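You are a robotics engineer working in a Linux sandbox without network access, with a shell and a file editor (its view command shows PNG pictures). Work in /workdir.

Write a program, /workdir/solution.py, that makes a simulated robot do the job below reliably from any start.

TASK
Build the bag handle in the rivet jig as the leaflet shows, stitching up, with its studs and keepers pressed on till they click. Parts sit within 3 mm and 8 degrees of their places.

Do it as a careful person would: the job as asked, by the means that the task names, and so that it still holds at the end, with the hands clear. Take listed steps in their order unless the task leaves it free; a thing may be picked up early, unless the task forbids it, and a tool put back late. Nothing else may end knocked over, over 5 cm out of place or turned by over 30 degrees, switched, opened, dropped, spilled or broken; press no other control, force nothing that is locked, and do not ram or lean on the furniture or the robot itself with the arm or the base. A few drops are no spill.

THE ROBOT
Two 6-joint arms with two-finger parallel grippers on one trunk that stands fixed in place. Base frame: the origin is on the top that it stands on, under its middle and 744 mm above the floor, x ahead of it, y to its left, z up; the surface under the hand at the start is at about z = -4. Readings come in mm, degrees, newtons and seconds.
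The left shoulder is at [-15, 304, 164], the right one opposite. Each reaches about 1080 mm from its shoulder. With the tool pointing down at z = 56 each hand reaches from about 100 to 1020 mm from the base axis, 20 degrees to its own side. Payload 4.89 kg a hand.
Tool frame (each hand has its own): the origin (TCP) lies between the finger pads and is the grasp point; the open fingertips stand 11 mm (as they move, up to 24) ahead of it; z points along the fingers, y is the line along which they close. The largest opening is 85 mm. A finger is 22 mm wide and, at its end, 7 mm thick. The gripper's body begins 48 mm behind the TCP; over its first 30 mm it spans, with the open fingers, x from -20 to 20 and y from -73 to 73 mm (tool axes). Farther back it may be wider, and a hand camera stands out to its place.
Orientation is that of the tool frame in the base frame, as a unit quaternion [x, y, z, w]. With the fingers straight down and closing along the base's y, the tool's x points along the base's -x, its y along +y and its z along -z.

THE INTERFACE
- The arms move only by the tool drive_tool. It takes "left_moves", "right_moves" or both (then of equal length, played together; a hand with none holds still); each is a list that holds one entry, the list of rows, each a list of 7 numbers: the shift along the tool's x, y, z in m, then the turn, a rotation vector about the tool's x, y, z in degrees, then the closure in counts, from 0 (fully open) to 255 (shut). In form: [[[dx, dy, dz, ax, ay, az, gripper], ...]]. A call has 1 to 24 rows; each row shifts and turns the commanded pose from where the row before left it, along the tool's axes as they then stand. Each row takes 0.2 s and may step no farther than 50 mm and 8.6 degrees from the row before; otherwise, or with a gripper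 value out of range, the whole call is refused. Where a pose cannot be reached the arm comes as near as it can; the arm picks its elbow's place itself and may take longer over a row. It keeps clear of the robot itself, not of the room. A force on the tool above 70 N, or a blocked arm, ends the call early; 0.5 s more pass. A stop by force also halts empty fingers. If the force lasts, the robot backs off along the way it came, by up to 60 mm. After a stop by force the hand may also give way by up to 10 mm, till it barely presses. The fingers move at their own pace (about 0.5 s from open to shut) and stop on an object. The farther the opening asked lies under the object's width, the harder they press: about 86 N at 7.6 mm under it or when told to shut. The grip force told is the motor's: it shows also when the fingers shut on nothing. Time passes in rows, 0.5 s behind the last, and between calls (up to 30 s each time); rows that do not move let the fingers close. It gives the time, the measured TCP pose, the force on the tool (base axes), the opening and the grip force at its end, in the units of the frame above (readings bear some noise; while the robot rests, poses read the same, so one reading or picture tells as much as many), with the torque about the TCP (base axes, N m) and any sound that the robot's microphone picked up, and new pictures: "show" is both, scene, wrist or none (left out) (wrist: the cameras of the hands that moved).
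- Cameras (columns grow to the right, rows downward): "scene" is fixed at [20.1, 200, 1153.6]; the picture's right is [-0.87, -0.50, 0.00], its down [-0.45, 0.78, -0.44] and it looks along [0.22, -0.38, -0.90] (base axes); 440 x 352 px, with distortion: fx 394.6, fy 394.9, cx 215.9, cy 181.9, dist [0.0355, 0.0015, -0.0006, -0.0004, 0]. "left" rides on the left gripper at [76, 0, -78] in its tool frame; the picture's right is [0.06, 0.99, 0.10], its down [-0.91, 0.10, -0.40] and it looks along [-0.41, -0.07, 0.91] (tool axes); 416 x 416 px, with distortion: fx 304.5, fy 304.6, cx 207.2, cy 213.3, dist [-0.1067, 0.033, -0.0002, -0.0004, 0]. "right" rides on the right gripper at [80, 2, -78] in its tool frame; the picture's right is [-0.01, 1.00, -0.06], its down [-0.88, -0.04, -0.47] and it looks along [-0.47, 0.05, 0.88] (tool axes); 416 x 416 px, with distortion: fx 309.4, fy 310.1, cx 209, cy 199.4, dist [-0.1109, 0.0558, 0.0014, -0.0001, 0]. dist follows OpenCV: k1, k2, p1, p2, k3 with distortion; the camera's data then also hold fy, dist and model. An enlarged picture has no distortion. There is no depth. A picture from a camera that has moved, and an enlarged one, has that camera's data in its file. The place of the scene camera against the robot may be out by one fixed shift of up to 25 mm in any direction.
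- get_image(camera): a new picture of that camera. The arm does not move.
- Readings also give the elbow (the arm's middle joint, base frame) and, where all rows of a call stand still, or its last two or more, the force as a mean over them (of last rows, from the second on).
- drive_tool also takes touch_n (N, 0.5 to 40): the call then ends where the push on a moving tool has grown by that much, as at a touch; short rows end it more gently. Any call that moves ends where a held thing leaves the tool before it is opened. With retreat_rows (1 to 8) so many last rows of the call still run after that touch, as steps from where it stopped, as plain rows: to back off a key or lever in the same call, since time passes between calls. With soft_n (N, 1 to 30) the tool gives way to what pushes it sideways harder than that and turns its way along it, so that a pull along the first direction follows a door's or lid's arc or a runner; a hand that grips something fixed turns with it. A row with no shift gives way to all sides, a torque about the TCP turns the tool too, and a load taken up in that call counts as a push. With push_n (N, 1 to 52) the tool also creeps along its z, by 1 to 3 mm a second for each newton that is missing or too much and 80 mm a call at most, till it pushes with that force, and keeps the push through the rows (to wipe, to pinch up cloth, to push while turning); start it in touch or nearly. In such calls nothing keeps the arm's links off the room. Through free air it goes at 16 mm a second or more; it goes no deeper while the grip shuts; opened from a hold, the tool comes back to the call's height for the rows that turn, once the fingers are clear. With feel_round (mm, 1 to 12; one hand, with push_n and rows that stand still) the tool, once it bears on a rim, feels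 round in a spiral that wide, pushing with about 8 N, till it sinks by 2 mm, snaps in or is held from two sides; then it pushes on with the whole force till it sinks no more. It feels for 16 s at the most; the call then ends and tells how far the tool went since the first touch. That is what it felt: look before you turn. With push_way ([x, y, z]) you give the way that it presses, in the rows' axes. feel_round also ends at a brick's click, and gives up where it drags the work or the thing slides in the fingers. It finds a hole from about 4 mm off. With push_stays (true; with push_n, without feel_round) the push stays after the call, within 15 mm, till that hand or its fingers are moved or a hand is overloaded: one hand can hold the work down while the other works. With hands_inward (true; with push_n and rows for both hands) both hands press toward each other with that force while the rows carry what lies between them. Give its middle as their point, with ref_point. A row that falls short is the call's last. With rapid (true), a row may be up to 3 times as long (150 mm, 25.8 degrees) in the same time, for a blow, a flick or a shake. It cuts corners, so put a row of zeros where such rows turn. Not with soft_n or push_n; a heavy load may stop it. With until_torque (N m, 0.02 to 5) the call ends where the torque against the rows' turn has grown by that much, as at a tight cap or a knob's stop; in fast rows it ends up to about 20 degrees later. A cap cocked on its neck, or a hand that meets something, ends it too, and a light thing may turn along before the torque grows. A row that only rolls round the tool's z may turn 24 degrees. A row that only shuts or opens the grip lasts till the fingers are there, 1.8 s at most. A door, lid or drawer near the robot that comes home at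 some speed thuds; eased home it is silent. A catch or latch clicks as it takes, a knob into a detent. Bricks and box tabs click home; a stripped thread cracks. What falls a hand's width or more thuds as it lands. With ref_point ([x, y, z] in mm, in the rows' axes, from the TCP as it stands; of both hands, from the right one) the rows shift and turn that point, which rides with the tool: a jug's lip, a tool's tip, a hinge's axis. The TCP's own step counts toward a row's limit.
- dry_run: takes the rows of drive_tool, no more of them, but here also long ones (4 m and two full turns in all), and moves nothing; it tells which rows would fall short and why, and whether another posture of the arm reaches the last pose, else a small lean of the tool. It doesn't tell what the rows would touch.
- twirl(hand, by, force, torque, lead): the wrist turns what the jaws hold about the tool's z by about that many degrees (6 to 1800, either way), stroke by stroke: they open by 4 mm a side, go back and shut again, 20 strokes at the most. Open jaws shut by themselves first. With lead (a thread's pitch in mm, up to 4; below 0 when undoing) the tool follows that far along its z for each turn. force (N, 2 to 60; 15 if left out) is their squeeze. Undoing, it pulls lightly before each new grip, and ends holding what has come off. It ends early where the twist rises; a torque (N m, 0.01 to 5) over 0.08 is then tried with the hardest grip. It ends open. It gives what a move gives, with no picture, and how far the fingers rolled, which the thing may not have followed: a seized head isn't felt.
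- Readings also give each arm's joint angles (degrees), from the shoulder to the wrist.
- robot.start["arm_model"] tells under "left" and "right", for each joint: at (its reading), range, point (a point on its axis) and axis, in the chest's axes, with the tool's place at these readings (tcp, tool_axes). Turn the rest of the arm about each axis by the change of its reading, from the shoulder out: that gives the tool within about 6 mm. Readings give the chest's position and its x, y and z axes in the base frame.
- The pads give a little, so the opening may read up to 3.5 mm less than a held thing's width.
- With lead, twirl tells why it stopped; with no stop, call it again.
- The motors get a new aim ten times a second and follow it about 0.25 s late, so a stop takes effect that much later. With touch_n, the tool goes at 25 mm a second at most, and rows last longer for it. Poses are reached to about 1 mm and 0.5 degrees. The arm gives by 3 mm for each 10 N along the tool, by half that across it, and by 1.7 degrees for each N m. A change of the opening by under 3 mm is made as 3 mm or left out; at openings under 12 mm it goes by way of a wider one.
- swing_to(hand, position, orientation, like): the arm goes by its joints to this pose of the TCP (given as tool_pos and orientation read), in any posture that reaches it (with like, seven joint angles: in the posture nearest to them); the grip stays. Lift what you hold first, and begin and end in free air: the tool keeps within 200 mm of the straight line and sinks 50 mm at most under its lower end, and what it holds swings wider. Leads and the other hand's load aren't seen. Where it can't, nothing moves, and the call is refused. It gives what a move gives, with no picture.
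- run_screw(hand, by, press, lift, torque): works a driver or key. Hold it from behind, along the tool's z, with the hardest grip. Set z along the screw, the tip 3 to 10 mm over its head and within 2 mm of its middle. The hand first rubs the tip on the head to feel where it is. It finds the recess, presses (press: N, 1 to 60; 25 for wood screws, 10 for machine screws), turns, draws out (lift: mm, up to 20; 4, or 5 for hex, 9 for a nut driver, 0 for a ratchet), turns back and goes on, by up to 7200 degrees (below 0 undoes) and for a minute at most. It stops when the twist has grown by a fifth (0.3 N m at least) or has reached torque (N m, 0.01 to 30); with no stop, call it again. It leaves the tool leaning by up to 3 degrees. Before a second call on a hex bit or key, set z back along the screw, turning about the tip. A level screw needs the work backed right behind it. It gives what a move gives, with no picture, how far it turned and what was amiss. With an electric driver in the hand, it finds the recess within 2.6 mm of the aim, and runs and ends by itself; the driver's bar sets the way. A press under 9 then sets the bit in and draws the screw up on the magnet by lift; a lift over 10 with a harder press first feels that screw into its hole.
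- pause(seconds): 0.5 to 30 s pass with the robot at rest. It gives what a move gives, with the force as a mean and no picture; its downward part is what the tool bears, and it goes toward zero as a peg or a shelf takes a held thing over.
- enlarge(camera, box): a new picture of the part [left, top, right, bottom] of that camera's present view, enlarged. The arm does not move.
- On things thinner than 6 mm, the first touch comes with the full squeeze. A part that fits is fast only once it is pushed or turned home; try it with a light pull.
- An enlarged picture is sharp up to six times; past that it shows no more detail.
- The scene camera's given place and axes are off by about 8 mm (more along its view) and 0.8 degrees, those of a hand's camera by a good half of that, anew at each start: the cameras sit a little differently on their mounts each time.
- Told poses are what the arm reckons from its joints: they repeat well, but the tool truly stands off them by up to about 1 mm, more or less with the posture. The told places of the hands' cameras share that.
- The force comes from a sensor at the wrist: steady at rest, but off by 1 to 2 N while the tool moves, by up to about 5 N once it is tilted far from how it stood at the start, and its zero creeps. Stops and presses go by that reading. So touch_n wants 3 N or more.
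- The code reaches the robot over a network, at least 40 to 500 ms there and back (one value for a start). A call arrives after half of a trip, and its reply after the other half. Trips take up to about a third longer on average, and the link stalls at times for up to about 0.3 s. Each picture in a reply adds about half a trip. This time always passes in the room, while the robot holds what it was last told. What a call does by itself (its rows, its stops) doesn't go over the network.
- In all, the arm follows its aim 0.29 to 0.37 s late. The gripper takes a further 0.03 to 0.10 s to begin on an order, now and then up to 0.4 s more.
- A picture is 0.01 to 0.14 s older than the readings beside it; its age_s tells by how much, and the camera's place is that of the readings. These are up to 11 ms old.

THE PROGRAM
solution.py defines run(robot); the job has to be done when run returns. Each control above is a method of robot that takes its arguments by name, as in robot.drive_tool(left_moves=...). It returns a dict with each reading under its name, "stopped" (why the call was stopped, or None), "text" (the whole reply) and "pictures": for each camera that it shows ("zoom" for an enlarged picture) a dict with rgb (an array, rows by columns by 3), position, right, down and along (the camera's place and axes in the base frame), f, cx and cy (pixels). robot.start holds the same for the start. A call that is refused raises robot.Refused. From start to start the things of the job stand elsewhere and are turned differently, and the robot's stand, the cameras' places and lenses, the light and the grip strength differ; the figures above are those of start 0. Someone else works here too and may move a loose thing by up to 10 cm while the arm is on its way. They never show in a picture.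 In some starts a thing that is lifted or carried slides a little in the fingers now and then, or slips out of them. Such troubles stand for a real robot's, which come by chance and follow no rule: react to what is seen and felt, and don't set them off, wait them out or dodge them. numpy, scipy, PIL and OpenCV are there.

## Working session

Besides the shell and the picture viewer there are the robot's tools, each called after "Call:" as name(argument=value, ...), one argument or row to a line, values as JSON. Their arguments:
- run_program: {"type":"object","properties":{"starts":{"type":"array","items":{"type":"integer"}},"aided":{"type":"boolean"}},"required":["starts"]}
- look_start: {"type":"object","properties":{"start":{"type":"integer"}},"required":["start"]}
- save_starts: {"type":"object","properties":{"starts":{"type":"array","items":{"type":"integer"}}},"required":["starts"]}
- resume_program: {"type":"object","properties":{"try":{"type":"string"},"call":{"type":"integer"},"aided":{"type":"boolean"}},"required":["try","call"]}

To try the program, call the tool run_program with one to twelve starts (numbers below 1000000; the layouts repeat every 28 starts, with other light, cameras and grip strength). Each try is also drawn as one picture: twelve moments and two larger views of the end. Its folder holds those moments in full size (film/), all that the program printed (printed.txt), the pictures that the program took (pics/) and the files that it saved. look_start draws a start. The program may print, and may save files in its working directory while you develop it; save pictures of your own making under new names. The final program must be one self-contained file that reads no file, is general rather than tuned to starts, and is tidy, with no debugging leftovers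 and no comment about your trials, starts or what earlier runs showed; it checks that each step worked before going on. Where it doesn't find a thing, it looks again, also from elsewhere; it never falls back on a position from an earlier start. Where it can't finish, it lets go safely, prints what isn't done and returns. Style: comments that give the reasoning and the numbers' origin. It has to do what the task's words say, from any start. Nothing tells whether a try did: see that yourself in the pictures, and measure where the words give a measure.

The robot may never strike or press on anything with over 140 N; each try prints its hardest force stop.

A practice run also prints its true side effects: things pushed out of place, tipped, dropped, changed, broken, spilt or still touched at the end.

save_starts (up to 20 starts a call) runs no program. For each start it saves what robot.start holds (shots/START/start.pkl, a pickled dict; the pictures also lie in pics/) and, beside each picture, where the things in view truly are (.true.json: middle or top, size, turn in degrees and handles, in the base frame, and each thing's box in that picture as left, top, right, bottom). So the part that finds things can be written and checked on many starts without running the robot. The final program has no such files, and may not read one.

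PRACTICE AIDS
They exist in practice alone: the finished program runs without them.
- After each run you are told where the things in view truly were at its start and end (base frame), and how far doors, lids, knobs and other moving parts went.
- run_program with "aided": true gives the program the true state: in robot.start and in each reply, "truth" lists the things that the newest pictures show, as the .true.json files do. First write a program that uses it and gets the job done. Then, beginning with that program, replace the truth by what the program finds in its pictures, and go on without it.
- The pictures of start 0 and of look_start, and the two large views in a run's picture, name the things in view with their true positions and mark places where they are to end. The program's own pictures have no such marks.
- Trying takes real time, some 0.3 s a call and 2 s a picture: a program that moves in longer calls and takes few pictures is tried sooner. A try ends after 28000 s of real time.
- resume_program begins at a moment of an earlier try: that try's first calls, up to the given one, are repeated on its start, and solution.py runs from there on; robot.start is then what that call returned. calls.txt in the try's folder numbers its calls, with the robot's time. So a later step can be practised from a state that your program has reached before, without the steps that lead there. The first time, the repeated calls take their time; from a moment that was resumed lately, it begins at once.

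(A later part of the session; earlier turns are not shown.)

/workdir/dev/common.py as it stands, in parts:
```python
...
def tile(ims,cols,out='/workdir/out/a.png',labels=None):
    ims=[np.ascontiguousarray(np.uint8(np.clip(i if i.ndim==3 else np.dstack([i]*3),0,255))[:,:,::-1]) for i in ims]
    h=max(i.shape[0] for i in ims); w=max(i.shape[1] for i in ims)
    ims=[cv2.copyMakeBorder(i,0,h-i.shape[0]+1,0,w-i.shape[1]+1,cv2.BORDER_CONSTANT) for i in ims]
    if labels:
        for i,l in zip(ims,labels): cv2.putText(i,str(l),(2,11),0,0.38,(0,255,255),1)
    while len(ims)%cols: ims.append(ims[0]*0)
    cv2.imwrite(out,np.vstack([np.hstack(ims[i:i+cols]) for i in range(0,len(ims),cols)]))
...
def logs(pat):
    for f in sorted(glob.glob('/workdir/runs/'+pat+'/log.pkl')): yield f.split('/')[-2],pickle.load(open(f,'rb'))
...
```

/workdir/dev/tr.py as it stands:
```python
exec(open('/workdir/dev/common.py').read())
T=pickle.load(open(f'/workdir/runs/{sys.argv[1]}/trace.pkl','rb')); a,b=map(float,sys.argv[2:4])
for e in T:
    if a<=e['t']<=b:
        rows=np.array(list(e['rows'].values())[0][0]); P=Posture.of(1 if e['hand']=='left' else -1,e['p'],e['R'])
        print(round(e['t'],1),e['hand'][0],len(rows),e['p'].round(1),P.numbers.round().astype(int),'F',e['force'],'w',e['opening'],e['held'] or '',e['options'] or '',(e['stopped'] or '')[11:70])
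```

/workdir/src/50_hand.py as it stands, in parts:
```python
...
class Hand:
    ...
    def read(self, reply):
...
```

View /workdir/runs/020_start8/film.png

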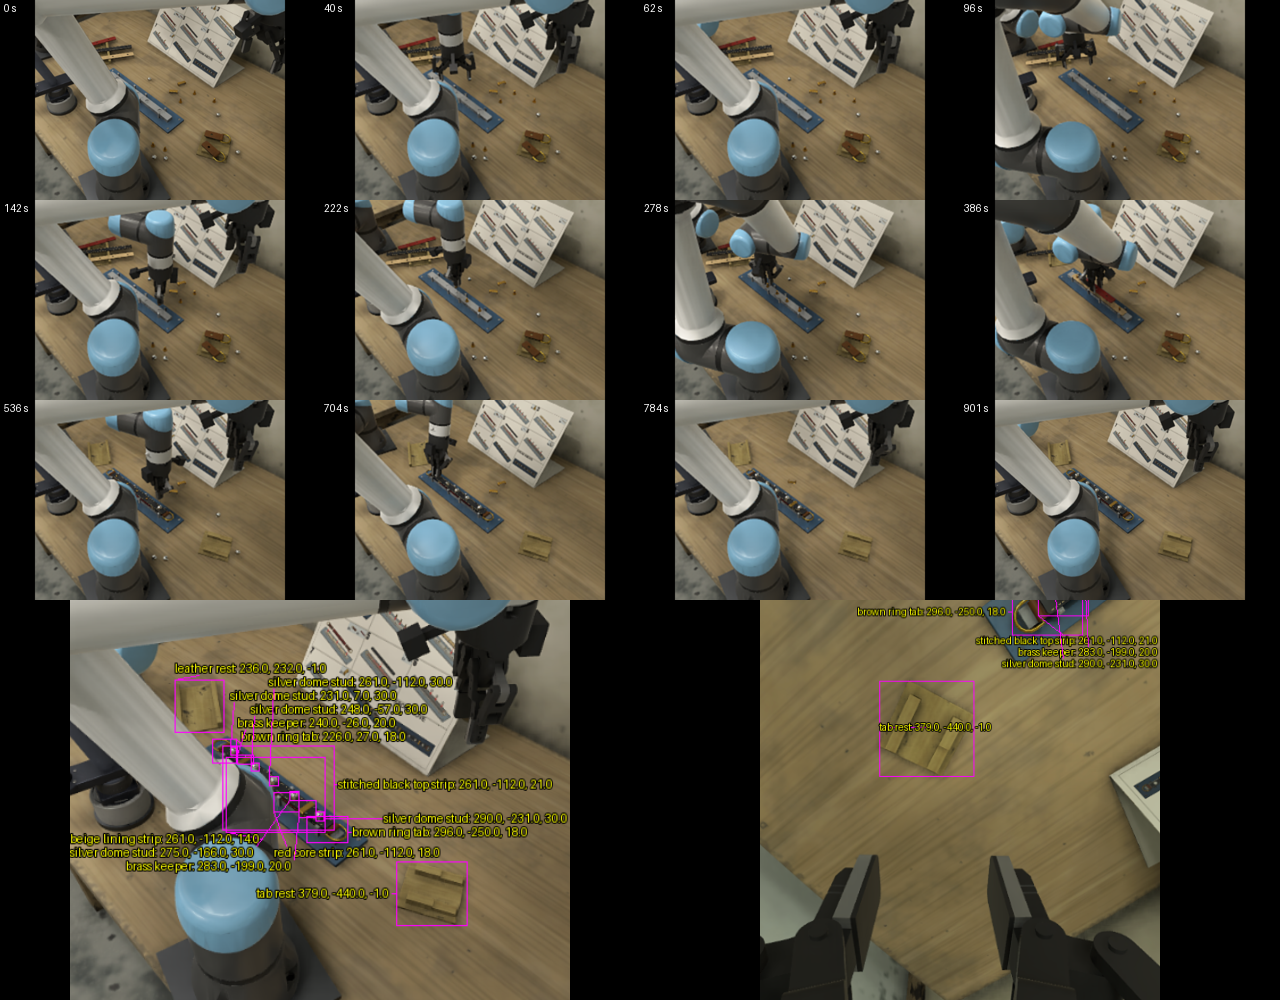

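Call:
run_program(
  starts=[2,3,5,6,7,11,16,26,27,10,12,13],
)

```text
start 2: the program ran to its end; ended at 1102 s after 589 calls; force stops 0; side effects: none; picture: runs/021_start2/film.png
truly, at the start (base frame, mm): stitched black top strip middle [464.0, 376.0, 20.0], turned -174.0 degrees; red core strip middle [467.0, 432.0, 20.0], turned 1.0 degrees; beige lining strip middle [462.0, 313.0, 20.0], turned 177.0 degrees; brown ring tab middle [249.0, -215.0, 19.0], turned -93.0 degrees; brown ring tab middle [314.0, -210.0, 19.0], turned -99.0 degrees; brass rivet post middle [159.0, -118.0, 10.0], turned -139.0 degrees; brass rivet post middle [516.0, -146.0, 10.0], turned 62.0 degrees; brass rivet post middle [240.0, -8.0, 10.0], turned -135.0 degrees; brass rivet post middle [216.0, 43.0, 10.0], turned -1.0 degrees; brass keeper middle [359.0, -263.0, 6.0], turned 83.0 degrees; silver dome stud middle [464.0, 117.0, 6.0], turned 97.0 degrees; silver dome stud middle [385.0, -37.0, 6.0], turned -23.0 degrees; silver dome stud middle [425.0, 51.0, 6.0], turned 13.0 degrees; silver dome stud middle [383.0, -228.0, 6.0], turned 171.0 degrees; leaflet middle [654.0, -23.0, 125.0], turned -95.0 degrees; leather rest middle [462.0, 375.0, 9.0], turned -94.0 degrees
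truly, at the end (base frame, mm): stitched black top strip middle [305.0, 78.0, 25.0], turned 86.0 degrees; red core strip middle [305.0, 78.0, 29.0], turned -94.0 degrees; beige lining strip middle [305.0, 78.0, 32.0], turned -94.0 degrees; brown ring tab middle [295.0, -72.0, 29.0], turned -94.0 degrees; brown ring tab middle [315.0, 227.0, 29.0], turned 86.0 degrees; brass keeper middle [299.0, -16.0, 31.0], turned 86.0 degrees; brass keeper middle [312.0, 171.0, 31.0], turned 86.0 degrees; silver dome stud middle [314.0, 206.0, 42.0], turned -132.0 degrees; silver dome stud middle [301.0, 20.0, 42.0], turned 82.0 degrees; silver dome stud middle [305.0, 78.0, 42.0], turned -42.0 degrees; silver dome stud middle [296.0, -50.0, 42.0], turned -71.0 degrees; silver dome stud middle [309.0, 137.0, 42.0], turned -163.0 degrees; leather rest middle [462.0, 375.0, 9.0], turned -94.0 degrees; tab rest middle [283.0, -202.0, 8.0], turned -99.0 degrees
The keeper did not click on; trying again
The keeper did not click on; trying again
The keeper did not click on; trying again
built 1092

start 3: the program ran to its end; ended at 1132 s after 637 calls; force stops 0; side effects: none; picture: runs/021_start3/film.png
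truly, at the start (base frame, mm): beige lining strip middle [247.0, 255.0, 19.0], turned -177.0 degrees; red core strip middle [248.0, 372.0, 19.0], turned -178.0 degrees; stitched black top strip middle [239.0, 312.0, 19.0], turned -169.0 degrees; brown ring tab middle [395.0, -351.0, 18.0], turned -45.0 degrees; brown ring tab middle [441.0, -305.0, 18.0], turned -22.0 degrees; brass rivet post middle [490.0, -413.0, 8.0], turned -31.0 degrees; brass rivet post middle [416.0, -141.0, 8.0], turned -131.0 degrees; brass rivet post middle [253.0, -366.0, 8.0], turned -110.0 degrees; brass rivet post middle [500.0, -63.0, 8.0], turned -5.0 degrees; brass rivet post middle [462.0, -484.0, 8.0], turned -157.0 degrees; brass keeper middle [539.0, -270.0, 4.0], turned -26.0 degrees; brass keeper middle [292.0, -472.0, 4.0], turned 141.0 degrees; silver dome stud middle [286.0, -333.0, 5.0], turned 119.0 degrees; silver dome stud middle [567.0, -311.0, 5.0], turned -42.0 degrees; silver dome stud middle [664.0, -354.0, 5.0], turned -116.0 degrees; silver dome stud middle [383.0, -496.0, 5.0], turned -28.0 degrees
truly, at the end (base frame, mm): beige lining strip middle [295.0, -57.0, 23.0], turned 101.0 degrees; red core strip middle [295.0, -57.0, 26.0], turned 101.0 degrees; stitched black top strip middle [295.0, -55.0, 30.0], turned 101.0 degrees; brown ring tab middle [322.0, -195.0, 26.0], turned -79.0 degrees; brown ring tab middle [269.0, 82.0, 26.0], turned 101.0 degrees; brass keeper middle [311.0, -142.0, 28.0], turned -80.0 degrees; brass keeper middle [279.0, 31.0, 28.0], turned -80.0 degrees; silver dome stud middle [318.0, -175.0, 38.0], turned 75.0 degrees; silver dome stud middle [273.0, 63.0, 38.0], turned -85.0 degrees; tab rest middle [414.0, -332.0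, 8.0], turned -45.0 degrees; leather rest middle [243.0, 313.0, 8.0], turned -92.0 degrees
The post is not in the fingers; trying again
The beige is not in the fingers; trying again
The black is not seen in its seat; trying again
Something lies in the way of the black; trying again
Something lies in the way of the black; trying again
built 959

start 5: the program ran to its end; ended at 920 s after 463 calls; force stops 0; side effects: none; picture: runs/021_start5/film.png
truly, at the start (base frame, mm): stitched black top strip middle [373.0, 496.0, 19.0], turned 31.0 degrees; red core strip middle [358.0, 553.0, 19.0], turned -161.0 degrees; beige lining strip middle [397.0, 437.0, 19.0], turned 26.0 degrees; brown ring tab middle [287.0, -228.0, 18.0], turned -99.0 degrees; brass rivet post middle [437.0, 8.0, 9.0], turned 117.0 degrees; brass rivet post middle [200.0, 114.0, 9.0], turned -115.0 degrees; brass rivet post middle [376.0, 42.0, 9.0], turned 160.0 degrees; brass rivet post middle [425.0, -153.0, 9.0], turned -34.0 degrees; brass keeper middle [447.0, -109.0, 5.0], turned -14.0 degrees; brass keeper middle [493.0, -224.0, 5.0], turned -131.0 degrees; silver dome stud middle [388.0, -108.0, 6.0], turned -90.0 degrees; silver dome stud middle [424.0, 79.0, 6.0], turned -63.0 degrees; silver dome stud middle [419.0, -304.0, 6.0], turned -129.0 degrees; silver dome stud middle [354.0, 111.0, 6.0], turned 97.0 degrees; leaflet middle [636.0, 183.0, 131.0], turned -80.0 degrees; tab rest middle [258.0, -197.0, 8.0], turned -111.0 degrees
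truly, at the end (base frame, mm): stitched black top strip middle [280.0, 115.0, 23.0], turned -86.0 degrees; beige lining strip middle [280.0, 115.0, 30.0], turned -86.0 degrees; brown ring tab middle [271.0, 255.0, 26.0], turned 94.0 degrees; brown ring tab middle [289.0, -26.0, 26.0], turned -86.0 degrees; brass rivet post middle [280.0, 114.0, 28.0], turned 151.0 degrees; brass rivet post middle [287.0, -6.0, 28.0], turned 150.0 degrees; brass rivet post middle [283.0, 59.0, 28.0], turned -5.0 degrees; brass keeper middle [286.0, 27.0, 29.0], turned 94.0 degrees; brass keeper middle [274.0, 203.0, 29.0], turned -86.0 degrees; silver dome stud middle [280.0, 114.0, 39.0], turned -55.0 degrees; silver dome stud middle [287.0, -6.0, 39.0], turned -6.0 degrees; silver dome stud middle [272.0, 235.0, 39.0], turned -75.0 degrees; silver dome stud middle [276.0, 170.0, 39.0], turned -77.0 degrees; silver dome stud middle [283.0, 59.0, 39.0], turned 63.0 degrees; leather rest middle [376.0, 497.0, 8.0], turned -68.0 degrees; tab rest middle [258.0, -197.0, 8.0], turned -111.0 degrees
built 657

start 6: the program ran to its end; ended at 3367 s after 1966 calls; force stops 0; side effects: none; picture: runs/021_start6/film.png
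truly, at the start (base frame, mm): beige lining strip middle [315.0, 396.0, 19.0], turned -8.0 degrees; red core strip middle [324.0, 515.0, 19.0], turned 178.0 degrees; stitched black top strip middle [318.0, 451.0, 19.0], turned -13.0 degrees; brown ring tab middle [113.0, -147.0, 18.0], turned -131.0 degrees; brass rivet post middle [421.0, 249.0, 8.0], turned 37.0 degrees; brass rivet post middle [441.0, 212.0, 8.0], turned 33.0 degrees; brass keeper middle [178.0, -178.0, 4.0], turned 163.0 degrees; brass keeper middle [368.0, 84.0, 4.0], turned -3.0 degrees; silver dome stud middle [387.0, -44.0, 5.0], turned -75.0 degrees; silver dome stud middle [74.0, -12.0, 5.0], turned 161.0 degrees; silver dome stud middle [328.0, -155.0, 5.0], turned -116.0 degrees; leaflet middle [568.0, -12.0, 131.0], turned -102.0 degrees; leather rest middle [319.0, 452.0, 8.0], turned -93.0 degrees
truly, at the end (base frame, mm): beige lining strip middle [267.0, 107.0, 21.0], turned -101.0 degrees; red core strip middle [267.0, 107.0, 25.0], turned 79.0 degrees; stitched black top strip middle [267.0, 107.0, 28.0], turned -101.0 degrees; brown ring tab middle [293.0, 240.0, 25.0], turned 79.0 degrees; brown ring tab middle [240.0, -26.0, 25.0], turned -101.0 degrees; brass keeper middle [178.0, -178.0, 4.0], turned 163.0 degrees; brass keeper middle [368.0, 84.0, 4.0], turned -3.0 degrees; silver dome stud middle [245.0, -7.0, 37.0], turned -173.0 degrees; silver dome stud middle [277.0, 158.0, 37.0], turned -42.0 degrees; silver dome stud middle [280.0, 222.0, 37.0], turned 77.0 degrees; silver dome stud middle [257.0, 54.0, 37.0], turned -57.0 degrees; leather rest middle [319.0, 452.0, 8.0], turned -93.0 degrees
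The fingers did not close on the stud as planned; trying again
The stud did not click on; trying again
Something lies in the way of the stud; trying again
The fingers did not close on the stud as planned; trying again
The stud did not click on; trying again
FAILED no stud was found within reach ['stud', 'keeper', 'keeper']

start 7: the program crashed; ended at 139 s after 79 calls; force stops 0; side effects: none; picture: runs/021_start7/film.png
truly, at the start (base frame, mm): beige lining strip middle [264.0, 261.0, 11.0], turned 173.0 degrees; red core strip middle [274.0, 380.0, 11.0], turned -21.0 degrees; stitched black top strip middle [266.0, 316.0, 11.0], turned 176.0 degrees; brown ring tab middle [266.0, -263.0, 11.0], turned -103.0 degrees; brown ring tab middle [327.0, -277.0, 11.0], turned -103.0 degrees; brass rivet post middle [128.0, -111.0, 2.0], turned 14.0 degrees; brass rivet post middle [409.0, 81.0, 2.0], turned 103.0 degrees; brass rivet post middle [358.0, 29.0, 2.0], turned 106.0 degrees; brass rivet post middle [435.0, -150.0, 2.0], turned 120.0 degrees; brass rivet post middle [190.0, -22.0, 2.0], turned -101.0 degrees; brass keeper middle [151.0, -333.0, -2.0], turned 83.0 degrees; brass keeper middle [482.0, -343.0, -2.0], turned -137.0 degrees; silver dome stud middle [402.0, -314.0, -1.0], turned 22.0 degrees; silver dome stud middle [372.0, -64.0, -1.0], turned 70.0 degrees; silver dome stud middle [369.0, -153.0, -1.0], turned 157.0 degrees; silver dome stud middle [196.0, -102.0, -1.0], turned 105.0 degrees
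truly, at the end (base frame, mm): beige lining strip middle [264.0, 261.0, 11.0], turned 173.0 degrees; red core strip middle [274.0, 380.0, 11.0], turned -21.0 degrees; stitched black top strip middle [266.0, 316.0, 11.0], turned 176.0 degrees; brown ring tab middle [266.0, -263.0, 11.0], turned -103.0 degrees; brown ring tab middle [327.0, -277.0, 11.0], turned -103.0 degrees; brass rivet post middle [128.0, -111.0, 2.0], turned 14.0 degrees; brass rivet post middle [409.0, 81.0, 2.0], turned 103.0 degrees; brass rivet post middle [358.0, 29.0, 2.0], turned 106.0 degrees; brass rivet post middle [435.0, -150.0, 2.0], turned 120.0 degrees; brass rivet post middle [190.0, -22.0, 2.0], turned -101.0 degrees; brass keeper middle [151.0, -333.0, -2.0], turned 83.0 degrees; brass keeper middle [482.0, -343.0, -2.0], turned -137.0 degrees; silver dome stud middle [402.0, -314.0, -1.0], turned 22.0 degrees; silver dome stud middle [372.0, -64.0, -1.0], turned 70.0 degrees; silver dome stud middle [369.0, -153.0, -1.0], turned 157.0 degrees; silver dome stud middle [196.0, -102.0, -1.0], turned 105.0 degrees
Traceback (most recent call last):
  File "solution.py", line 1870, in run
    builder.build()
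    ~~~~~~~~~~~~~^^
  File "solution.py", line 1844, in build
    self.stock.survey(KIT)
    ~~~~~~~~~~~~~~~~~^^^^^
  File "solution.py", line 1431, in survey
    self.look_further()
    ~~~~~~~~~~~~~~~~~^^
  File "solution.py", line 1420, in look_further
    self.look(0.15 ** (self.looks - self.looks.min()) * np.exp(-(x / 330) ** 2 - (y / 650) ** 2))
    ~~~~~~~~~^^^^^^^^^^^^^^^^^^^^^^^^^^^^^^^^^^^^^^^^^^^^^^^^^^^^^^^^^^^^^^^^^^^^^^^^^^^^^^^^^^^^
  File "solution.py", line 1409, in look
    self.scan(picture)
    ~~~~~~~~~^^^^^^^^^
  File "solution.py", line 1346, in scan
    view = place.table_view(picture, place.table + max(foot + 3, 7), grain)
  File "solution.py", line 1174, in table_view
    free = self.unhidden(picture, coarse.reshape(-1, 3), picture.hand.other.now)
  File "solution.py", line 1189, in unhidden
    return free & (picture.sample(screen, picture.project(points)[None])[0] == 0)
                   ~~~~~~~~~~~~~~^^^^^^^^^^^^^^^^^^^^^^^^^^^^^^^^^^^^^^^
  File "solution.py", line 233, in sample
    return cv2.remap(image, pixels[..., 0], pixels[..., 1], cv2.INTER_LINEAR,
           ~~~~~~~~~^^^^^^^^^^^^^^^^^^^^^^^^^^^^^^^^^^^^^^^^^^^^^^^^^^^^^^^^^
cv2.error: OpenCV(4.12.0) /io/opencv/modules/imgproc/src/imgwarp.cpp:1713: error: (-215:Assertion failed) dst.cols < SHRT_MAX && dst.rows < SHRT_MAX && src.cols < SHRT_MAX && src.rows < SHRT_MAX in function 'remap'

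start 11: the program ran to its end; ended at 787 s after 378 calls; force stops 0; side effects: none; picture: runs/021_start11/film.png
truly, at the start (base frame, mm): beige lining strip middle [244.0, 264.0, 15.0], turned 163.0 degrees; red core strip middle [291.0, 384.0, 15.0], turned 139.0 degrees; stitched black top strip middle [267.0, 321.0, 15.0], turned -22.0 degrees; brown ring tab middle [186.0, -417.0, 16.0], turned -92.0 degrees; brown ring tab middle [249.0, -433.0, 16.0], turned -94.0 degrees; brass rivet post middle [359.0, -242.0, 6.0], turned -162.0 degrees; brass rivet post middle [343.0, -120.0, 6.0], turned 164.0 degrees; brass rivet post middle [424.0, -112.0, 6.0], turned 51.0 degrees; brass rivet post middle [177.0, -13.0, 6.0], turned -125.0 degrees; brass keeper middle [380.0, -322.0, 2.0], turned 71.0 degrees; brass keeper middle [443.0, -451.0, 2.0], turned 151.0 degrees; silver dome stud middle [370.0, -163.0, 3.0], turned -95.0 degrees; silver dome stud middle [342.0, -38.0, 3.0], turned -76.0 degrees; silver dome stud middle [197.0, -318.0, 3.0], turned 68.0 degrees; silver dome stud middle [204.0, -34.0, 3.0], turned -172.0 degrees; leaflet middle [613.0, -159.0, 135.0], turned -103.0 degrees
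truly, at the end (base frame, mm): beige lining strip middle [274.0, -64.0, 21.0], turned 86.0 degrees; red core strip middle [273.0, -63.0, 25.0], turned 86.0 degrees; stitched black top strip middle [267.0, 321.0, 15.0], turned -22.0 degrees; brown ring tab middle [186.0, -417.0, 16.0], turned -92.0 degrees; brown ring tab middle [263.0, -211.0, 25.0], turned -94.0 degrees; brass keeper middle [380.0, -322.0, 2.0], turned 71.0 degrees; brass keeper middle [443.0, -451.0, 2.0], turned 151.0 degrees; silver dome stud middle [370.0, -163.0, 3.0], turned -95.0 degrees; silver dome stud middle [342.0, -38.0, 3.0], turned -76.0 degrees; silver dome stud middle [354.0, -398.0, 3.0], turned -145.0 degrees; silver dome stud middle [197.0, -318.0, 3.0], turned 68.0 degrees; silver dome stud middle [204.0, -34.0, 3.0], turned -172.0 degrees; leather rest middle [267.0, 321.0, 5.0], turned -112.0 degrees; tab rest middle [217.0, -416.0, 5.0], turned -92.0 degrees; leaflet middle [613.0, -159.0, 135.0], turned -103.0 degrees
FAILED no tab was found ['tab', 'black', 'stud', 'stud', 'stud', 'stud', 'stud', 'keeper', 'keeper']

start 16: the program ran to its end; ended at 906 s after 495 calls; force stops 0; side effects: none; picture: runs/021_start16/film.png
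truly, at the start (base frame, mm): beige lining strip middle [266.0, 231.0, 19.0], turned -161.0 degrees; red core strip middle [240.0, 359.0, 19.0], turned 1.0 degrees; stitched black top strip middle [257.0, 290.0, 19.0], turned 11.0 degrees; brown ring tab middle [267.0, -406.0, 18.0], turned -93.0 degrees; brown ring tab middle [326.0, -423.0, 18.0], turned -93.0 degrees; brass rivet post middle [362.0, -321.0, 9.0], turned -165.0 degrees; brass rivet post middle [387.0, -510.0, 9.0], turned 120.0 degrees; brass rivet post middle [233.0, -498.0, 9.0], turned -114.0 degrees; brass rivet post middle [156.0, -349.0, 9.0], turned 113.0 degrees; brass rivet post middle [133.0, -248.0, 9.0], turned -148.0 degrees; brass keeper middle [372.0, -264.0, 5.0], turned 15.0 degrees; brass keeper middle [422.0, -15.0, 5.0], turned 28.0 degrees; silver dome stud middle [431.0, -130.0, 6.0], turned -167.0 degrees; silver dome stud middle [424.0, -299.0, 6.0], turned -152.0 degrees; silver dome stud middle [617.0, -414.0, 6.0], turned 15.0 degrees; silver dome stud middle [456.0, -175.0, 6.0], turned 34.0 degrees
truly, at the end (base frame, mm): beige lining strip middle [291.0, -81.0, 24.0], turned 99.0 degrees; red core strip middle [290.0, -81.0, 28.0], turned -81.0 degrees; stitched black top strip middle [290.0, -80.0, 31.0], turned -81.0 degrees; brown ring tab middle [268.0, 63.0, 28.0], turned 99.0 degrees; brown ring tab middle [313.0, -225.0, 28.0], turned -81.0 degrees; brass keeper middle [276.0, 9.0, 30.0], turned 99.0 degrees; brass keeper middle [304.0, -170.0, 30.0], turned 99.0 degrees; silver dome stud middle [281.0, -24.0, 40.0], turned -152.0 degrees; silver dome stud middle [309.0, -204.0, 40.0], turned 156.0 degrees; silver dome stud middle [290.0, -81.0,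 40.0], turned 71.0 degrees; silver dome stud middle [271.0, 42.0, 40.0], turned 34.0 degrees; silver dome stud middle [300.0, -137.0, 40.0], turned 46.0 degrees; tab rest middle [298.0, -405.0, 8.0], turned -93.0 degrees; leather rest middle [252.0, 293.0, 8.0], turned -79.0 degrees
built 557

start 26: the program ran to its end; ended at 521 s after 328 calls; force stops 1, the hardest at 70 N; side effects: none; picture: runs/021_start26/film.png
truly, at the start (base frame, mm): beige lining strip middle [288.0, 278.0, 18.0], turned 160.0 degrees; red core strip middle [310.0, 332.0, 18.0], turned -33.0 degrees; stitched black top strip middle [262.0, 236.0, 18.0], turned 164.0 degrees; brown ring tab middle [208.0, -316.0, 18.0], turned -85.0 degrees; brown ring tab middle [267.0, -311.0, 18.0], turned -85.0 degrees; brass keeper middle [158.0, -358.0, 3.0], turned -73.0 degrees; brass keeper middle [49.0, -212.0, 3.0], turned -12.0 degrees; silver dome stud middle [265.0, 101.0, 4.0], turned 110.0 degrees; silver dome stud middle [82.0, -316.0, 4.0], turned 86.0 degrees; leaflet middle [543.0, -94.0, 135.0], turned -89.0 degrees
truly, at the end (base frame, mm): beige lining strip middle [288.0, 278.0, 18.0], turned 160.0 degrees; red core strip middle [310.0, 332.0, 18.0], turned -33.0 degrees; stitched black top strip middle [262.0, 236.0, 18.0], turned 164.0 degrees; brown ring tab middle [267.0, -311.0, 18.0], turned -85.0 degrees; brass rivet post middle [57.0, -31.0, 2.0], turned -145.0 degrees; brass keeper middle [49.0, -212.0, 3.0], turned -12.0 degrees; silver dome stud middle [265.0, 101.0, 4.0], turned 110.0 degrees; silver dome stud middle [304.0, -412.0, 4.0], turned 22.0 degrees; leather rest middle [287.0, 283.0, 7.0], turned -116.0 degrees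; tab rest middle [237.0, -310.0, 7.0], turned -85.0 degrees; leaflet middle [543.0, -94.0, 135.0], turned -89.0 degrees
The post is not in the fingers; trying again
The fingers did not close on the post as planned; trying again
The fingers did not close on the post as planned; trying again
The fingers did not close on the post as planned; trying again
The fingers did not close on the post as planned; trying again
The fingers did not close on the post as planned; trying again
The fingers did not close on the post as planned; trying again
FAILED the fingers did not close on the post as planned ['post', 'beige', 'core', 'tab', 'tab', 'black', 'stud', 'stud', 'stud', 'stud', 'stud', 'keeper', 'keeper']

start 27: the program ran to its end; ended at 1788 s after 886 calls; force stops 0; side effects: none; picture: runs/021_start27/film.png
truly, at the start (base frame, mm): beige lining strip middle [344.0, 334.0, 15.0], turned 160.0 degrees; red core strip middle [372.0, 388.0, 15.0], turned -32.0 degrees; stitched black top strip middle [326.0, 265.0, 15.0], turned -19.0 degrees; brown ring tab middle [26.0, -132.0, 15.0], turned -92.0 degrees; brown ring tab middle [92.0, -148.0, 15.0], turned -80.0 degrees; brass rivet post middle [163.0, 79.0, 5.0], turned -121.0 degrees; brass keeper middle [169.0, -522.0, 1.0], turned -89.0 degrees; brass keeper middle [226.0, -384.0, 1.0], turned 93.0 degrees; silver dome stud middle [344.0, -158.0, 2.0], turned 7.0 degrees; silver dome stud middle [294.0, -433.0, 2.0], turned -43.0 degrees; silver dome stud middle [290.0, -147.0, 2.0], turned 88.0 degrees; silver dome stud middle [304.0, -44.0, 2.0], turned 166.0 degrees; leaflet middle [584.0, -28.0, 136.0], turned -105.0 degrees
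truly, at the end (base frame, mm): beige lining strip middle [217.0, -28.0, 18.0], turned 76.0 degrees; red core strip middle [218.0, -27.0, 21.0], turned -104.0 degrees; stitched black top strip middle [217.0, -27.0, 25.0], turned -104.0 degrees; brown ring tab middle [249.0, 98.0, 21.0], turned 76.0 degrees; brown ring tab middle [185.0, -153.0, 21.0], turned -104.0 degrees; brass keeper middle [169.0, -522.0, 1.0], turned -89.0 degrees; brass keeper middle [226.0, -384.0, 1.0], turned 93.0 degrees; silver dome stud middle [205.0, -77.0, 33.0], turned -34.0 degrees; silver dome stud middle [217.0, -28.0, 33.0], turned 47.0 degrees; silver dome stud middle [230.0, 22.0, 33.0], turned 140.0 degrees; silver dome stud middle [190.0, -136.0, 33.0], turned -177.0 degrees; silver dome stud middle [247.0, -420.0, 2.0], turned 23.0 degrees; leather rest middle [345.0, 328.0, 5.0], turned -110.0 degrees
FAILED no stud was found within reach ['stud', 'keeper', 'keeper']

start 10: the program ran to its end; ended at 1616 s after 732 calls; force stops 0; side effects: none; picture: runs/021_start10/film.png
truly, at the start (base frame, mm): beige lining strip middle [310.0, 463.0, 12.0], turned -172.0 degrees; red core strip middle [302.0, 521.0, 12.0], turned 0.0 degrees; stitched black top strip middle [307.0, 398.0, 12.0], turned 3.0 degrees; brown ring tab middle [106.0, -92.0, 13.0], turned -66.0 degrees; brass rivet post middle [353.0, 229.0, 2.0], turned -72.0 degrees; brass keeper middle [413.0, 142.0, -1.0], turned -77.0 degrees; silver dome stud middle [381.0, -67.0, 0.0], turned 93.0 degrees; silver dome stud middle [535.0, -240.0, 0.0], turned 63.0 degrees; silver dome stud middle [405.0, 74.0, 0.0], turned 103.0 degrees; leaflet middle [609.0, 124.0, 132.0], turned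 -81.0 degrees
truly, at the end (base frame, mm): stitched black top strip middle [280.0, 114.0, 22.0], turned -87.0 degrees; brown ring tab middle [273.0, 243.0, 19.0], turned 93.0 degrees; brass keeper middle [275.0, 194.0, 21.0], turned 93.0 degrees; silver dome stud middle [273.0, 224.0, 30.0], turned -109.0 degrees; leather rest middle [306.0, 464.0, 2.0], turned -86.0 degrees; leaflet middle [609.0, 124.0, 132.0], turned -81.0 degrees
The post is not seen in its seat; trying again
The post does not go into its seat; trying again
The post does not go into its seat; trying again
Something lies in the way of the post; trying again
The keeper did not click on; trying again
built 1515

start 12: the program ran to its end; ended at 684 s after 346 calls; force stops 0; side effects: none; picture: runs/021_start12/film.png
truly, at the start (base frame, mm): beige lining strip middle [212.0, 215.0, 12.0], turned 30.0 degrees; red core strip middle [134.0, 301.0, 12.0], turned -148.0 degrees; stitched black top strip middle [168.0, 259.0, 12.0], turned 31.0 degrees; brown ring tab middle [276.0, -442.0, 11.0], turned -107.0 degrees; brown ring tab middle [335.0, -427.0, 11.0], turned -75.0 degrees; brass rivet post middle [618.0, -341.0, 1.0], turned -107.0 degrees; brass rivet post middle [432.0, 68.0, 1.0], turned 92.0 degrees; brass rivet post middle [430.0, -396.0, 1.0], turned 163.0 degrees; brass rivet post middle [368.0, -157.0, 1.0], turned -130.0 degrees; brass rivet post middle [195.0, -211.0, 1.0], turned 15.0 degrees; brass keeper middle [284.0, -537.0, -3.0], turned 76.0 degrees; brass keeper middle [503.0, -315.0, -3.0], turned 21.0 degrees; silver dome stud middle [466.0, -318.0, -2.0], turned 58.0 degrees; silver dome stud middle [154.0, -97.0, -2.0],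 turned 70.0 degrees; silver dome stud middle [397.0, -545.0, -2.0], turned 9.0 degrees; silver dome stud middle [539.0, -357.0, -2.0], turned 34.0 degrees
truly, at the end (base frame, mm): beige lining strip middle [212.0, 215.0, 12.0], turned 30.0 degrees; red core strip middle [134.0, 301.0, 12.0], turned -148.0 degrees; stitched black top strip middle [168.0, 259.0, 12.0], turned 31.0 degrees; brown ring tab middle [276.0, -442.0, 11.0], turned -107.0 degrees; brown ring tab middle [335.0, -427.0, 11.0], turned -75.0 degrees; brass rivet post middle [362.0, -198.0, -4.0], turned -90.0 degrees; brass rivet post middle [278.0, -144.0, 19.0], turned 55.0 degrees; brass rivet post middle [367.0, -430.0, -4.0], turned -49.0 degrees; brass rivet post middle [292.0, -205.0, 19.0], turned -126.0 degrees; brass rivet post middle [250.0, -160.0, 4.0], turned -77.0 degrees; brass keeper middle [284.0, -537.0, -3.0], turned 76.0 degrees; brass keeper middle [503.0, -315.0, -3.0], turned 21.0 degrees; silver dome stud middle [466.0, -318.0, -2.0], turned 58.0 degrees; silver dome stud middle [154.0, -97.0, -2.0], turned 70.0 degrees; silver dome stud middle [397.0, -545.0, -2.0], turned 9.0 degrees; silver dome stud middle [539.0, -357.0, -2.0], turned 34.0 degrees
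The post is not in the fingers; trying again
The post is not in the fingers; trying again
The post is not in the fingers; trying again
The fingers did not close on the post as planned; trying again
The post is not in the fingers; trying again
Something lies in the way of the post; trying again
The fingers did not close on the post as planned; trying again
The fingers did not close on the post as planned; trying again
The post is not in the fingers; trying again
The fingers did not close on the post as planned; trying again
FAILED the fingers did not close on the post as planned ['post', 'post', 'post', 'beige', 'core', 'tab', 'tab', 'black', 'stud', 'stud', 'stud', 'stud', 'stud', 'keeper', 'keeper']

start 13: the program ran to its end; ended at 1344 s after 698 calls; force stops 0; side effects: none; picture: runs/021_start13/film.png
truly, at the start (base frame, mm): stitched black top strip middle [354.0, 342.0, 16.0], turned 25.0 degrees; red core strip middle [323.0, 394.0, 16.0], turned 22.0 degrees; beige lining strip middle [387.0, 289.0, 16.0], turned -165.0 degrees; brown ring tab middle [241.0, -317.0, 16.0], turned -83.0 degrees; brown ring tab middle [303.0, -325.0, 16.0], turned -98.0 degrees; brass rivet post middle [458.0, -362.0, 6.0], turned -72.0 degrees; brass keeper middle [550.0, -408.0, 2.0], turned 115.0 degrees; brass keeper middle [376.0, -215.0, 2.0], turned 11.0 degrees; silver dome stud middle [476.0, -170.0, 3.0], turned -115.0 degrees; silver dome stud middle [347.0, 85.0, 3.0], turned -96.0 degrees; silver dome stud middle [359.0, -375.0, 3.0], turned 38.0 degrees; silver dome stud middle [227.0, -433.0, 3.0], turned 180.0 degrees; leaflet middle [614.0, -11.0, 130.0], turned -90.0 degrees; tab rest middle [273.0, -309.0, 5.0], turned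 -83.0 degrees
truly, at the end (base frame, mm): stitched black top strip middle [252.0, -6.0, 19.0], turned -88.0 degrees; red core strip middle [252.0, -6.0, 22.0], turned -88.0 degrees; beige lining strip middle [252.0, -6.0, 26.0], turned 92.0 degrees; brown ring tab middle [257.0, -138.0, 22.0], turned -88.0 degrees; brown ring tab middle [247.0, 126.0, 22.0], turned 92.0 degrees; brass keeper middle [249.0, 76.0, 24.0], turned 92.0 degrees; brass keeper middle [255.0, -88.0, 24.0], turned 92.0 degrees; silver dome stud middle [250.0, 45.0, 34.0], turned -78.0 degrees; silver dome stud middle [247.0, 106.0, 34.0], turned -134.0 degrees; silver dome stud middle [252.0, -7.0, 34.0], turned 113.0 degrees; silver dome stud middle [253.0, -59.0, 34.0], turned -162.0 degrees; silver dome stud middle [256.0, -120.0, 34.0], turned -31.0 degrees; leather rest middle [354.0, 344.0, 6.0], turned -58.0 degrees; tab rest middle [275.0, -309.0, 5.0], turned -83.0 degrees
The fingers did not close on the post as planned; trying again
The keeper did not click on; trying again
built 1261
```

```bash
cd /workdir && for s in 2 10 13; do echo == $s; grep -m1 -B16 -A12 "MISHAP the keeper did not" runs/021_start$s/notes.txt | cut -c1-150; done
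```

```text
== 2
  press 22 [ 0.4  -0.2   0.01] [-3.1  5.3 21.4]
   >> 854.2 heard: snap
  press 36 [ 0.2   0.1  -1.09] [-6.4  9.1 37.2]
hover keeper 0.95 [ 135.53 -180.43    0.99] right 0 31.2 0 (180, -8) t 861.4
inspect 90 keeper [ 135.58 -181.03    1.28] [ 0.05 -0.6   0.29] yaw 0.14 slant 0.0 trust 0.94 0.94
  grip [-0.44  0.31  0.65] w 0.56 41.0 [ 1.2 -0.3  2.7] [-2.72 -0.45 28.01]
held 91 [-2.06  0.13 28.45] [0.66 0.11 0.43] [ 0.    1.48 -0.04] trust 0.9 0.9 w 33.9
held 92 [-2.38 -0.03 28.5 ] [-0.32 -0.16  0.06] [ 0.04 -0.36 -0.12] trust 0.93 0.93 w 33.9
PLACE keeper [-0.08  0.99  0.78] [ 1.2 -1.6  4. ]
   >> 901.7 stopped in row 13 (right hand): touch
  top [ 0.7   0.58 -0.9 ] [ 1.6 -0.1  0.9]
  press 12 [ 1.    1.08 -1.1 ] [-0.4 -2.7 12. ]
  press 22 [ 0.7   1.08 -1.2 ] [-0.5 -2.2 22.2]
  press 36 [ 0.7   1.48 -1.4 ] [-2.2 -4.9 35.5]
  press 52 [ 0.8   1.98 -1.8 ] [ -5.3 -10.2  51.7]
  press 52 [ 0.8   1.98 -1.8 ] [-5.1 -9.8 52.1]
MISHAP the keeper did not click on [311.9 172.2  81.2] 914.5
view 93 right [259.9  196.59 300.02] 262 t 923.0
hover keeper 0.6 [310.9  172.02  25.04] right 0 31.2 0 (180, 0) t 929.6
inspect 94 keeper [310.68 172.64  26.5 ] [-0.22  0.61  1.46] yaw -179.76 slant 0.22 trust 0.74 0.92
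hover keeper 0.92 [310.68 172.64  26.5 ] right 0 31.2 0 (0, 0) t 932.9
inspect 95 keeper [310.54 172.68  26.66] [-0.14  0.04  0.16] yaw 0.06 slant 0.23 trust 0.92 0.92
  grip [-0.04 -0.09  0.29] w 0.96 36.7 [ 0.8 -0.2 -0.1] [-0.26  0.04 26.44]
held 96 [ 0.45  0.14 27.13] [0.71 0.12 0.69] [0.   1.13 0.02] trust 0.89 0.89 w 34.3
held 97 [-0.09  0.28 27.44] [-0.54  0.14  0.3 ] [ 0.02  0.81 -0.07] trust 0.91 0.91 w 34.3
   >> 951.0 stopped in row 10 (right hand): touch
PLACE keeper [ 0.44 -0.17  2.24] [ 1.5 -0.1  1.1]
   >> 963.7 stopped in row 12 (right hand): touch
  top [-0.1   0.08 -0.9 ] [ 1.1 -0.3  0.7]
== 10
   >> 1409.0 heard: snap
  press 36 [ 0.52  0.54 -1.29] [-5.6 -8.2 35.1]
hover keeper 0.97 [ 207.96 -289.75   -4.96] left 0 31.2 0 (180, 0) t 1427.1
inspect 123 keeper [ 207.1  -289.07   -4.78] [-0.86  0.68  0.18] yaw -0.95 slant 0.0 trust 0.94 0.94
  grip [-0.2  -0.23  0.09] w 0.77 38.4 [ 0.3 -0.1  1.1] [ 0.11  0.29 26.18]
held 124 [ 0.16  0.05 26.35] [0.06 0.05 0.17] [-0.03  2.32  0.1 ] trust 0.82 0.82 w 29.6
held 125 [ 0.55 -0.42 26.36] [ 0.38 -0.47  0.  ] [-0.01 -0.07  0.01] trust 0.88 0.88 w 29.6
   >> 1454.1 stopped in row 10 (left hand): touch
PLACE keeper [0.51 0.45 2.54] [ 0.4 -0.1  1. ]
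   >> 1466.0 stopped in row 11 (left hand): touch
  top [-0.58  0.77  1.12] [0.4 0.  1.6]
  press 12 [-0.28  0.67 -0.98] [-1.   0.5  8.6]
  press 22 [-0.08  0.27 -1.48] [-5.6  2.6 23.3]
  press 36 [-0.18 -0.13 -1.78] [-7.1  1.1 34.7]
  press 52 [-0.08 -0.43 -1.98] [-11.2   3.   53. ]
  press 52 [ 0.22 -0.83 -1.88] [-11.1   3.2  53.2]
MISHAP the keeper did not click on [274.4 194.   76.6] 1479.9
view 126 right [370.27 262.2  298.57] 246 t 1496.3
hover keeper 0.62 [264.49 483.57  -4.96] left 0 31.2 0 (180, -8) t 1501.4
inspect 127 keeper [269.51 467.13   5.61] [  5.01 -16.44  10.57] yaw 175.54 slant 179.66 trust 0.39 0.53
view 128 left [434.23 558.39 326.25] 236 t 1515.4
hover keeper 0.6 [275.18 193.63  15.6 ] right 0 31.2 0 (0, 0) t 1523.0
inspect 129 keeper [276.09 184.51  22.26] [ 0.91 -9.13  6.66] yaw 0.3 slant 88.57 trust 0.61 0.72
hover keeper 0.72 [276.09 184.51  22.26] right 6 31.2 0 (0, 0) t 1527.0
inspect 130 keeper [276.   184.34  22.46] [-0.1  -0.16  0.2 ] yaw 0.04 slant 88.57 trust 0.71 0.71
  grip [ 0.15  0.37 -0.62] w 0.71 35.9 [-0.7 -0.2  1. ] [ 5.88  0.22 17.5 ]
   >> 1548.1 stopped in row 21 (right hand): touch
set down keeper [403.63  68.45   1.39] 89.89 tilt 0 252 1548.1
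hover keeper 0.6 [403.63  68.45   0.22] right 7 31.2 0 (0, -52) t 1555.1
== 13
  top [0.42 0.11 0.12] [-0.1  0.3  0.8]
  press 12 [ 0.42  0.31 -0.18] [ 0.2 -2.2 12.2]
hover keeper 0.99 [ 375.47 -215.09   -1.92] right 0 31.2 0 (180, 0) t 1030.1
inspect 104 keeper [ 375.   -215.96   -1.67] [-0.47 -0.87  0.25] yaw -1.18 slant 0.0 trust 0.93 0.93
  grip [-0.7  -0.24 -0.23] w 0.59 26.2 [-0.7  0.1 -0.2] [-0.83  0.04 25.87]
held 105 [ 1.02 -0.09 25.57] [ 1.85 -0.08 -0.3 ] [0.   4.42 0.01] trust 0.47 0.78 w 30.0
held 106 [ 0.88 -0.15 25.61] [-0.14 -0.05  0.04] [-0.03 -0.92  0.09] trust 0.85 0.85 w 30.0
   >> 1052.0 stopped in row 10 (right hand): touch
PLACE keeper [0.76 0.48 2.59] [0.4 0.3 1.7]
   >> 1064.0 stopped in row 13 (right hand): touch
  top [ 0.18  0.09 -1.07] [0.  0.1 0.7]
  press 12 [ 0.28  0.29 -1.37] [-2.3 -1.5 12. ]
  press 22 [ 0.28  0.39 -1.57] [-5.6 -1.1 23.7]
  press 36 [ 0.08  0.69 -1.47] [-8.2 -2.7 35. ]
  press 52 [ 0.08  1.09 -1.57] [-11.9  -5.6  52.5]
  press 52 [ 0.28  1.49 -1.67] [-11.7  -4.2  52.1]
MISHAP the keeper did not click on [253.6 -89.8  79.5] 1077.2
view 107 right [333.05 -82.3  312.34] 232 t 1085.6
hover keeper 0.99 [ 549.37 -409.34   -1.92] right 0 31.2 0 (180, 0) t 1091.2
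inspect 108 keeper [ 549.16 -407.42   -1.71] [-0.21  1.93  0.21] yaw 0.84 slant 0.0 trust 0.91 0.91
  grip [-0.46  0.22 -0.5 ] w 0.59 26.3 [-0.5  0.1 -0.2] [-0.62  0.35 25.6 ]
held 109 [-0.28  0.05 26.02] [0.33 0.05 0.41] [ 0.01  2.61 -0.04] trust 0.78 0.78 w 30.0
held 110 [-0.08 -0.14 26.38] [ 0.21 -0.19  0.37] [-0.    0.04  0.01] trust 0.9 0.9 w 30.0
   >> 1116.6 stopped in row 5 (right hand): touch
PLACE keeper [ 0.1  -0.14 10.75] [0.2 0.1 1.3]
   >> 1125.1 the right tool went since the first touch: [-0.4, -0.2, 0.1] | heard: snap | stopped in row 1 (right hand): it sank and bears again, or i
  felt [-0.2  -0.34 10.65] [-0.5 -0.5  2.2]
   >> 1136.8 stopped in row 12 (right hand): touch
  top [ 0.58  0.19 -0.77] [-0.2 -0.1  1. ]
```

```bash
cd /workdir && for s in runs/02*; do echo $s $(grep -c "heard: snap" $s/notes.txt); done | tr '\n' ';'; echo; grep -A200 -m1 "MISHAP the keeper did not" runs/021_start2/notes.txt | grep -E "inspect|PLACE|top|heard|press 52|press 12" | cut -c1-140; python3 dev/tr.py 021_start2 935 945; python3 -c "
import json; d=json.load(open('shots/0/pics/000_scene.true.json')); print(d.keys()); print([t for t in d['things'] if 'keeper' in t['name'] or 'strip' in t['name']][:3]); print({k:v for k,v in d.items() if k!='things'})"; grep -h "heard" runs/02*/notes.txt | sed 's/.*heard: //; s/ |.*//' | sort | uniq -c
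```

```text
runs/020_start4 7;runs/020_start8 7;runs/021_start10 7;runs/021_start11 0;runs/021_start12 0;runs/021_start13 7;runs/021_start16 7;runs/021_start2 7;runs/021_start26 0;runs/021_start27 4;runs/021_start3 7;runs/021_start5 7;runs/021_start6 4;runs/021_start7 0;
inspect 94 keeper [310.68 172.64  26.5 ] [-0.22  0.61  1.46] yaw -179.76 slant 0.22 trust 0.74 0.92
inspect 95 keeper [310.54 172.68  26.66] [-0.14  0.04  0.16] yaw 0.06 slant 0.23 trust 0.92 0.92
   >> 951.0 stopped in row 10 (right hand): touch
PLACE keeper [ 0.44 -0.17  2.24] [ 1.5 -0.1  1.1]
   >> 963.7 stopped in row 12 (right hand): touch
  top [-0.1   0.08 -0.9 ] [ 1.1 -0.3  0.7]
  press 12 [ 0.1   0.58 -1.1 ] [ 1.7 -2.4 11.4]
  press 52 [ 0.5   1.78 -1.6 ] [-5.9 -7.1 51.5]
  press 52 [ 0.5   1.88 -1.6 ] [-6.  -8.3 51.7]
inspect 99 keeper [311.42 172.98  25.3 ] [0.51 0.96 0.26] yaw -0.31 slant 0.0 trust 0.84 0.84
PLACE keeper [-0.12  0.77  1.52] [ 1.1 -0.5  4.4]
   >> 1021.8 stopped in row 12 (right hand): touch
  top [ 0.6   0.58 -0.9 ] [1.5 0.2 0.7]
  press 12 [ 0.9   1.08 -1.1 ] [ 0.3 -2.1 11.8]
  press 52 [ 1.    1.98 -1.7 ] [ -5.2 -10.6  52. ]
  press 52 [ 1.    1.98 -1.7 ] [ -5.2 -10.6  51.8]
inspect 103 keeper [310.75 175.55  25.33] [-0.16  3.53  0.29] yaw 0.32 slant 0.0 trust 0.73 0.73
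   >> 1069.7 stopped in row 10 (left hand): touch
PLACE keeper [-0.04 -0.02  1.65] [0.  0.7 1.2]
   >> 1081.4 stopped in row 12 (left hand): touch
  top [-0.41 -0.3   0.71] [0.3 0.9 0.8]
  press 12 [-0.11 -0.4   0.31] [-2.6  2.4 12.2]
   >> 1090.1 heard: snap
  press 52 [ 0.09 -0.5  -1.09] [-12.2   7.3  53. ]
937.3 r 9 [310.8 172.4  70.8] [-55 629 313   0  90 -32] F [ 0.9 -0.3  0.5] w 45.2  {'touch_n': 8} 
939.1 r 4 [310.6 172.7  53.2] [-55 631 295   0  90 -31] F [ 1.1 -0.3 -0.3] w 45.2  {'touch_n': 6} 
940.5 r 1 [310.6 172.6  53.1] [-55 631 295   0  90 -31] F [ 0.8 -0.2 -0.1] w 34.3   
942.0 r 3 [310.8 172.5  61.1] [-55 631 303   0  90 -31] F [ 1.6  0.1 -0.2] w 34.3 keeper  
943.6 r 3 [310.6 173.3 120.4] [-55 630 362   0  90 -31] F [ 1.1 -0.1 -0.7] w 34.3 keeper  
dict_keys(['time_s', 'things'])
[{'name': 'beige lining strip', 'centre': [420.0, 214.0, 17.0], 'size': [293.0, 25.0, 4.0], 'yaw': 50.0, 'tilt': 0, 'foot_top_z': [15.0, 18.0], 'box': [77, 278, 149, 312]}, {'name': 'red core strip', 'centre': [346.0, 316.0, 17.0], 'size': [182.0, 25.0, 4.0], 'yaw': -127.0, 'tilt': 0, 'foot_top_z': [15.0, 18.0], 'box': [89, 330, 131, 357]}, {'name': 'stitched black top strip', 'centre': [384.0, 266.0, 17.0], 'size': [293.0, 25.0, 4.0], 'yaw': -137.0, 'tilt': 0, 'foot_top_z': [15.0, 18.0], 'box': [81, 306, 151, 332]}]
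{'time_s': 0.0}
     64 snap
      1 thud
```

```bash
cd /workdir && python3 - <<'EOF'
exec(open('/workdir/dev/common.py').read())
(s,log),=logs('021_start2')
ims=[]
for e in log:
    if e['tag']=='sheet': ims.append(cv2.resize(e['data']['rgb'],(800,800),interpolation=cv2.INTER_CUBIC))
a=[np.uint8(255*(cv2.resize(log[i]['data']['rgb'],(400,400))/255.)**.7) for i in (94,95,99,100)]
ims.append(np.vstack([np.hstack(a[:2]),np.hstack(a[2:])]))
tile(ims,2)
EOF
```

```text
(no output)
```

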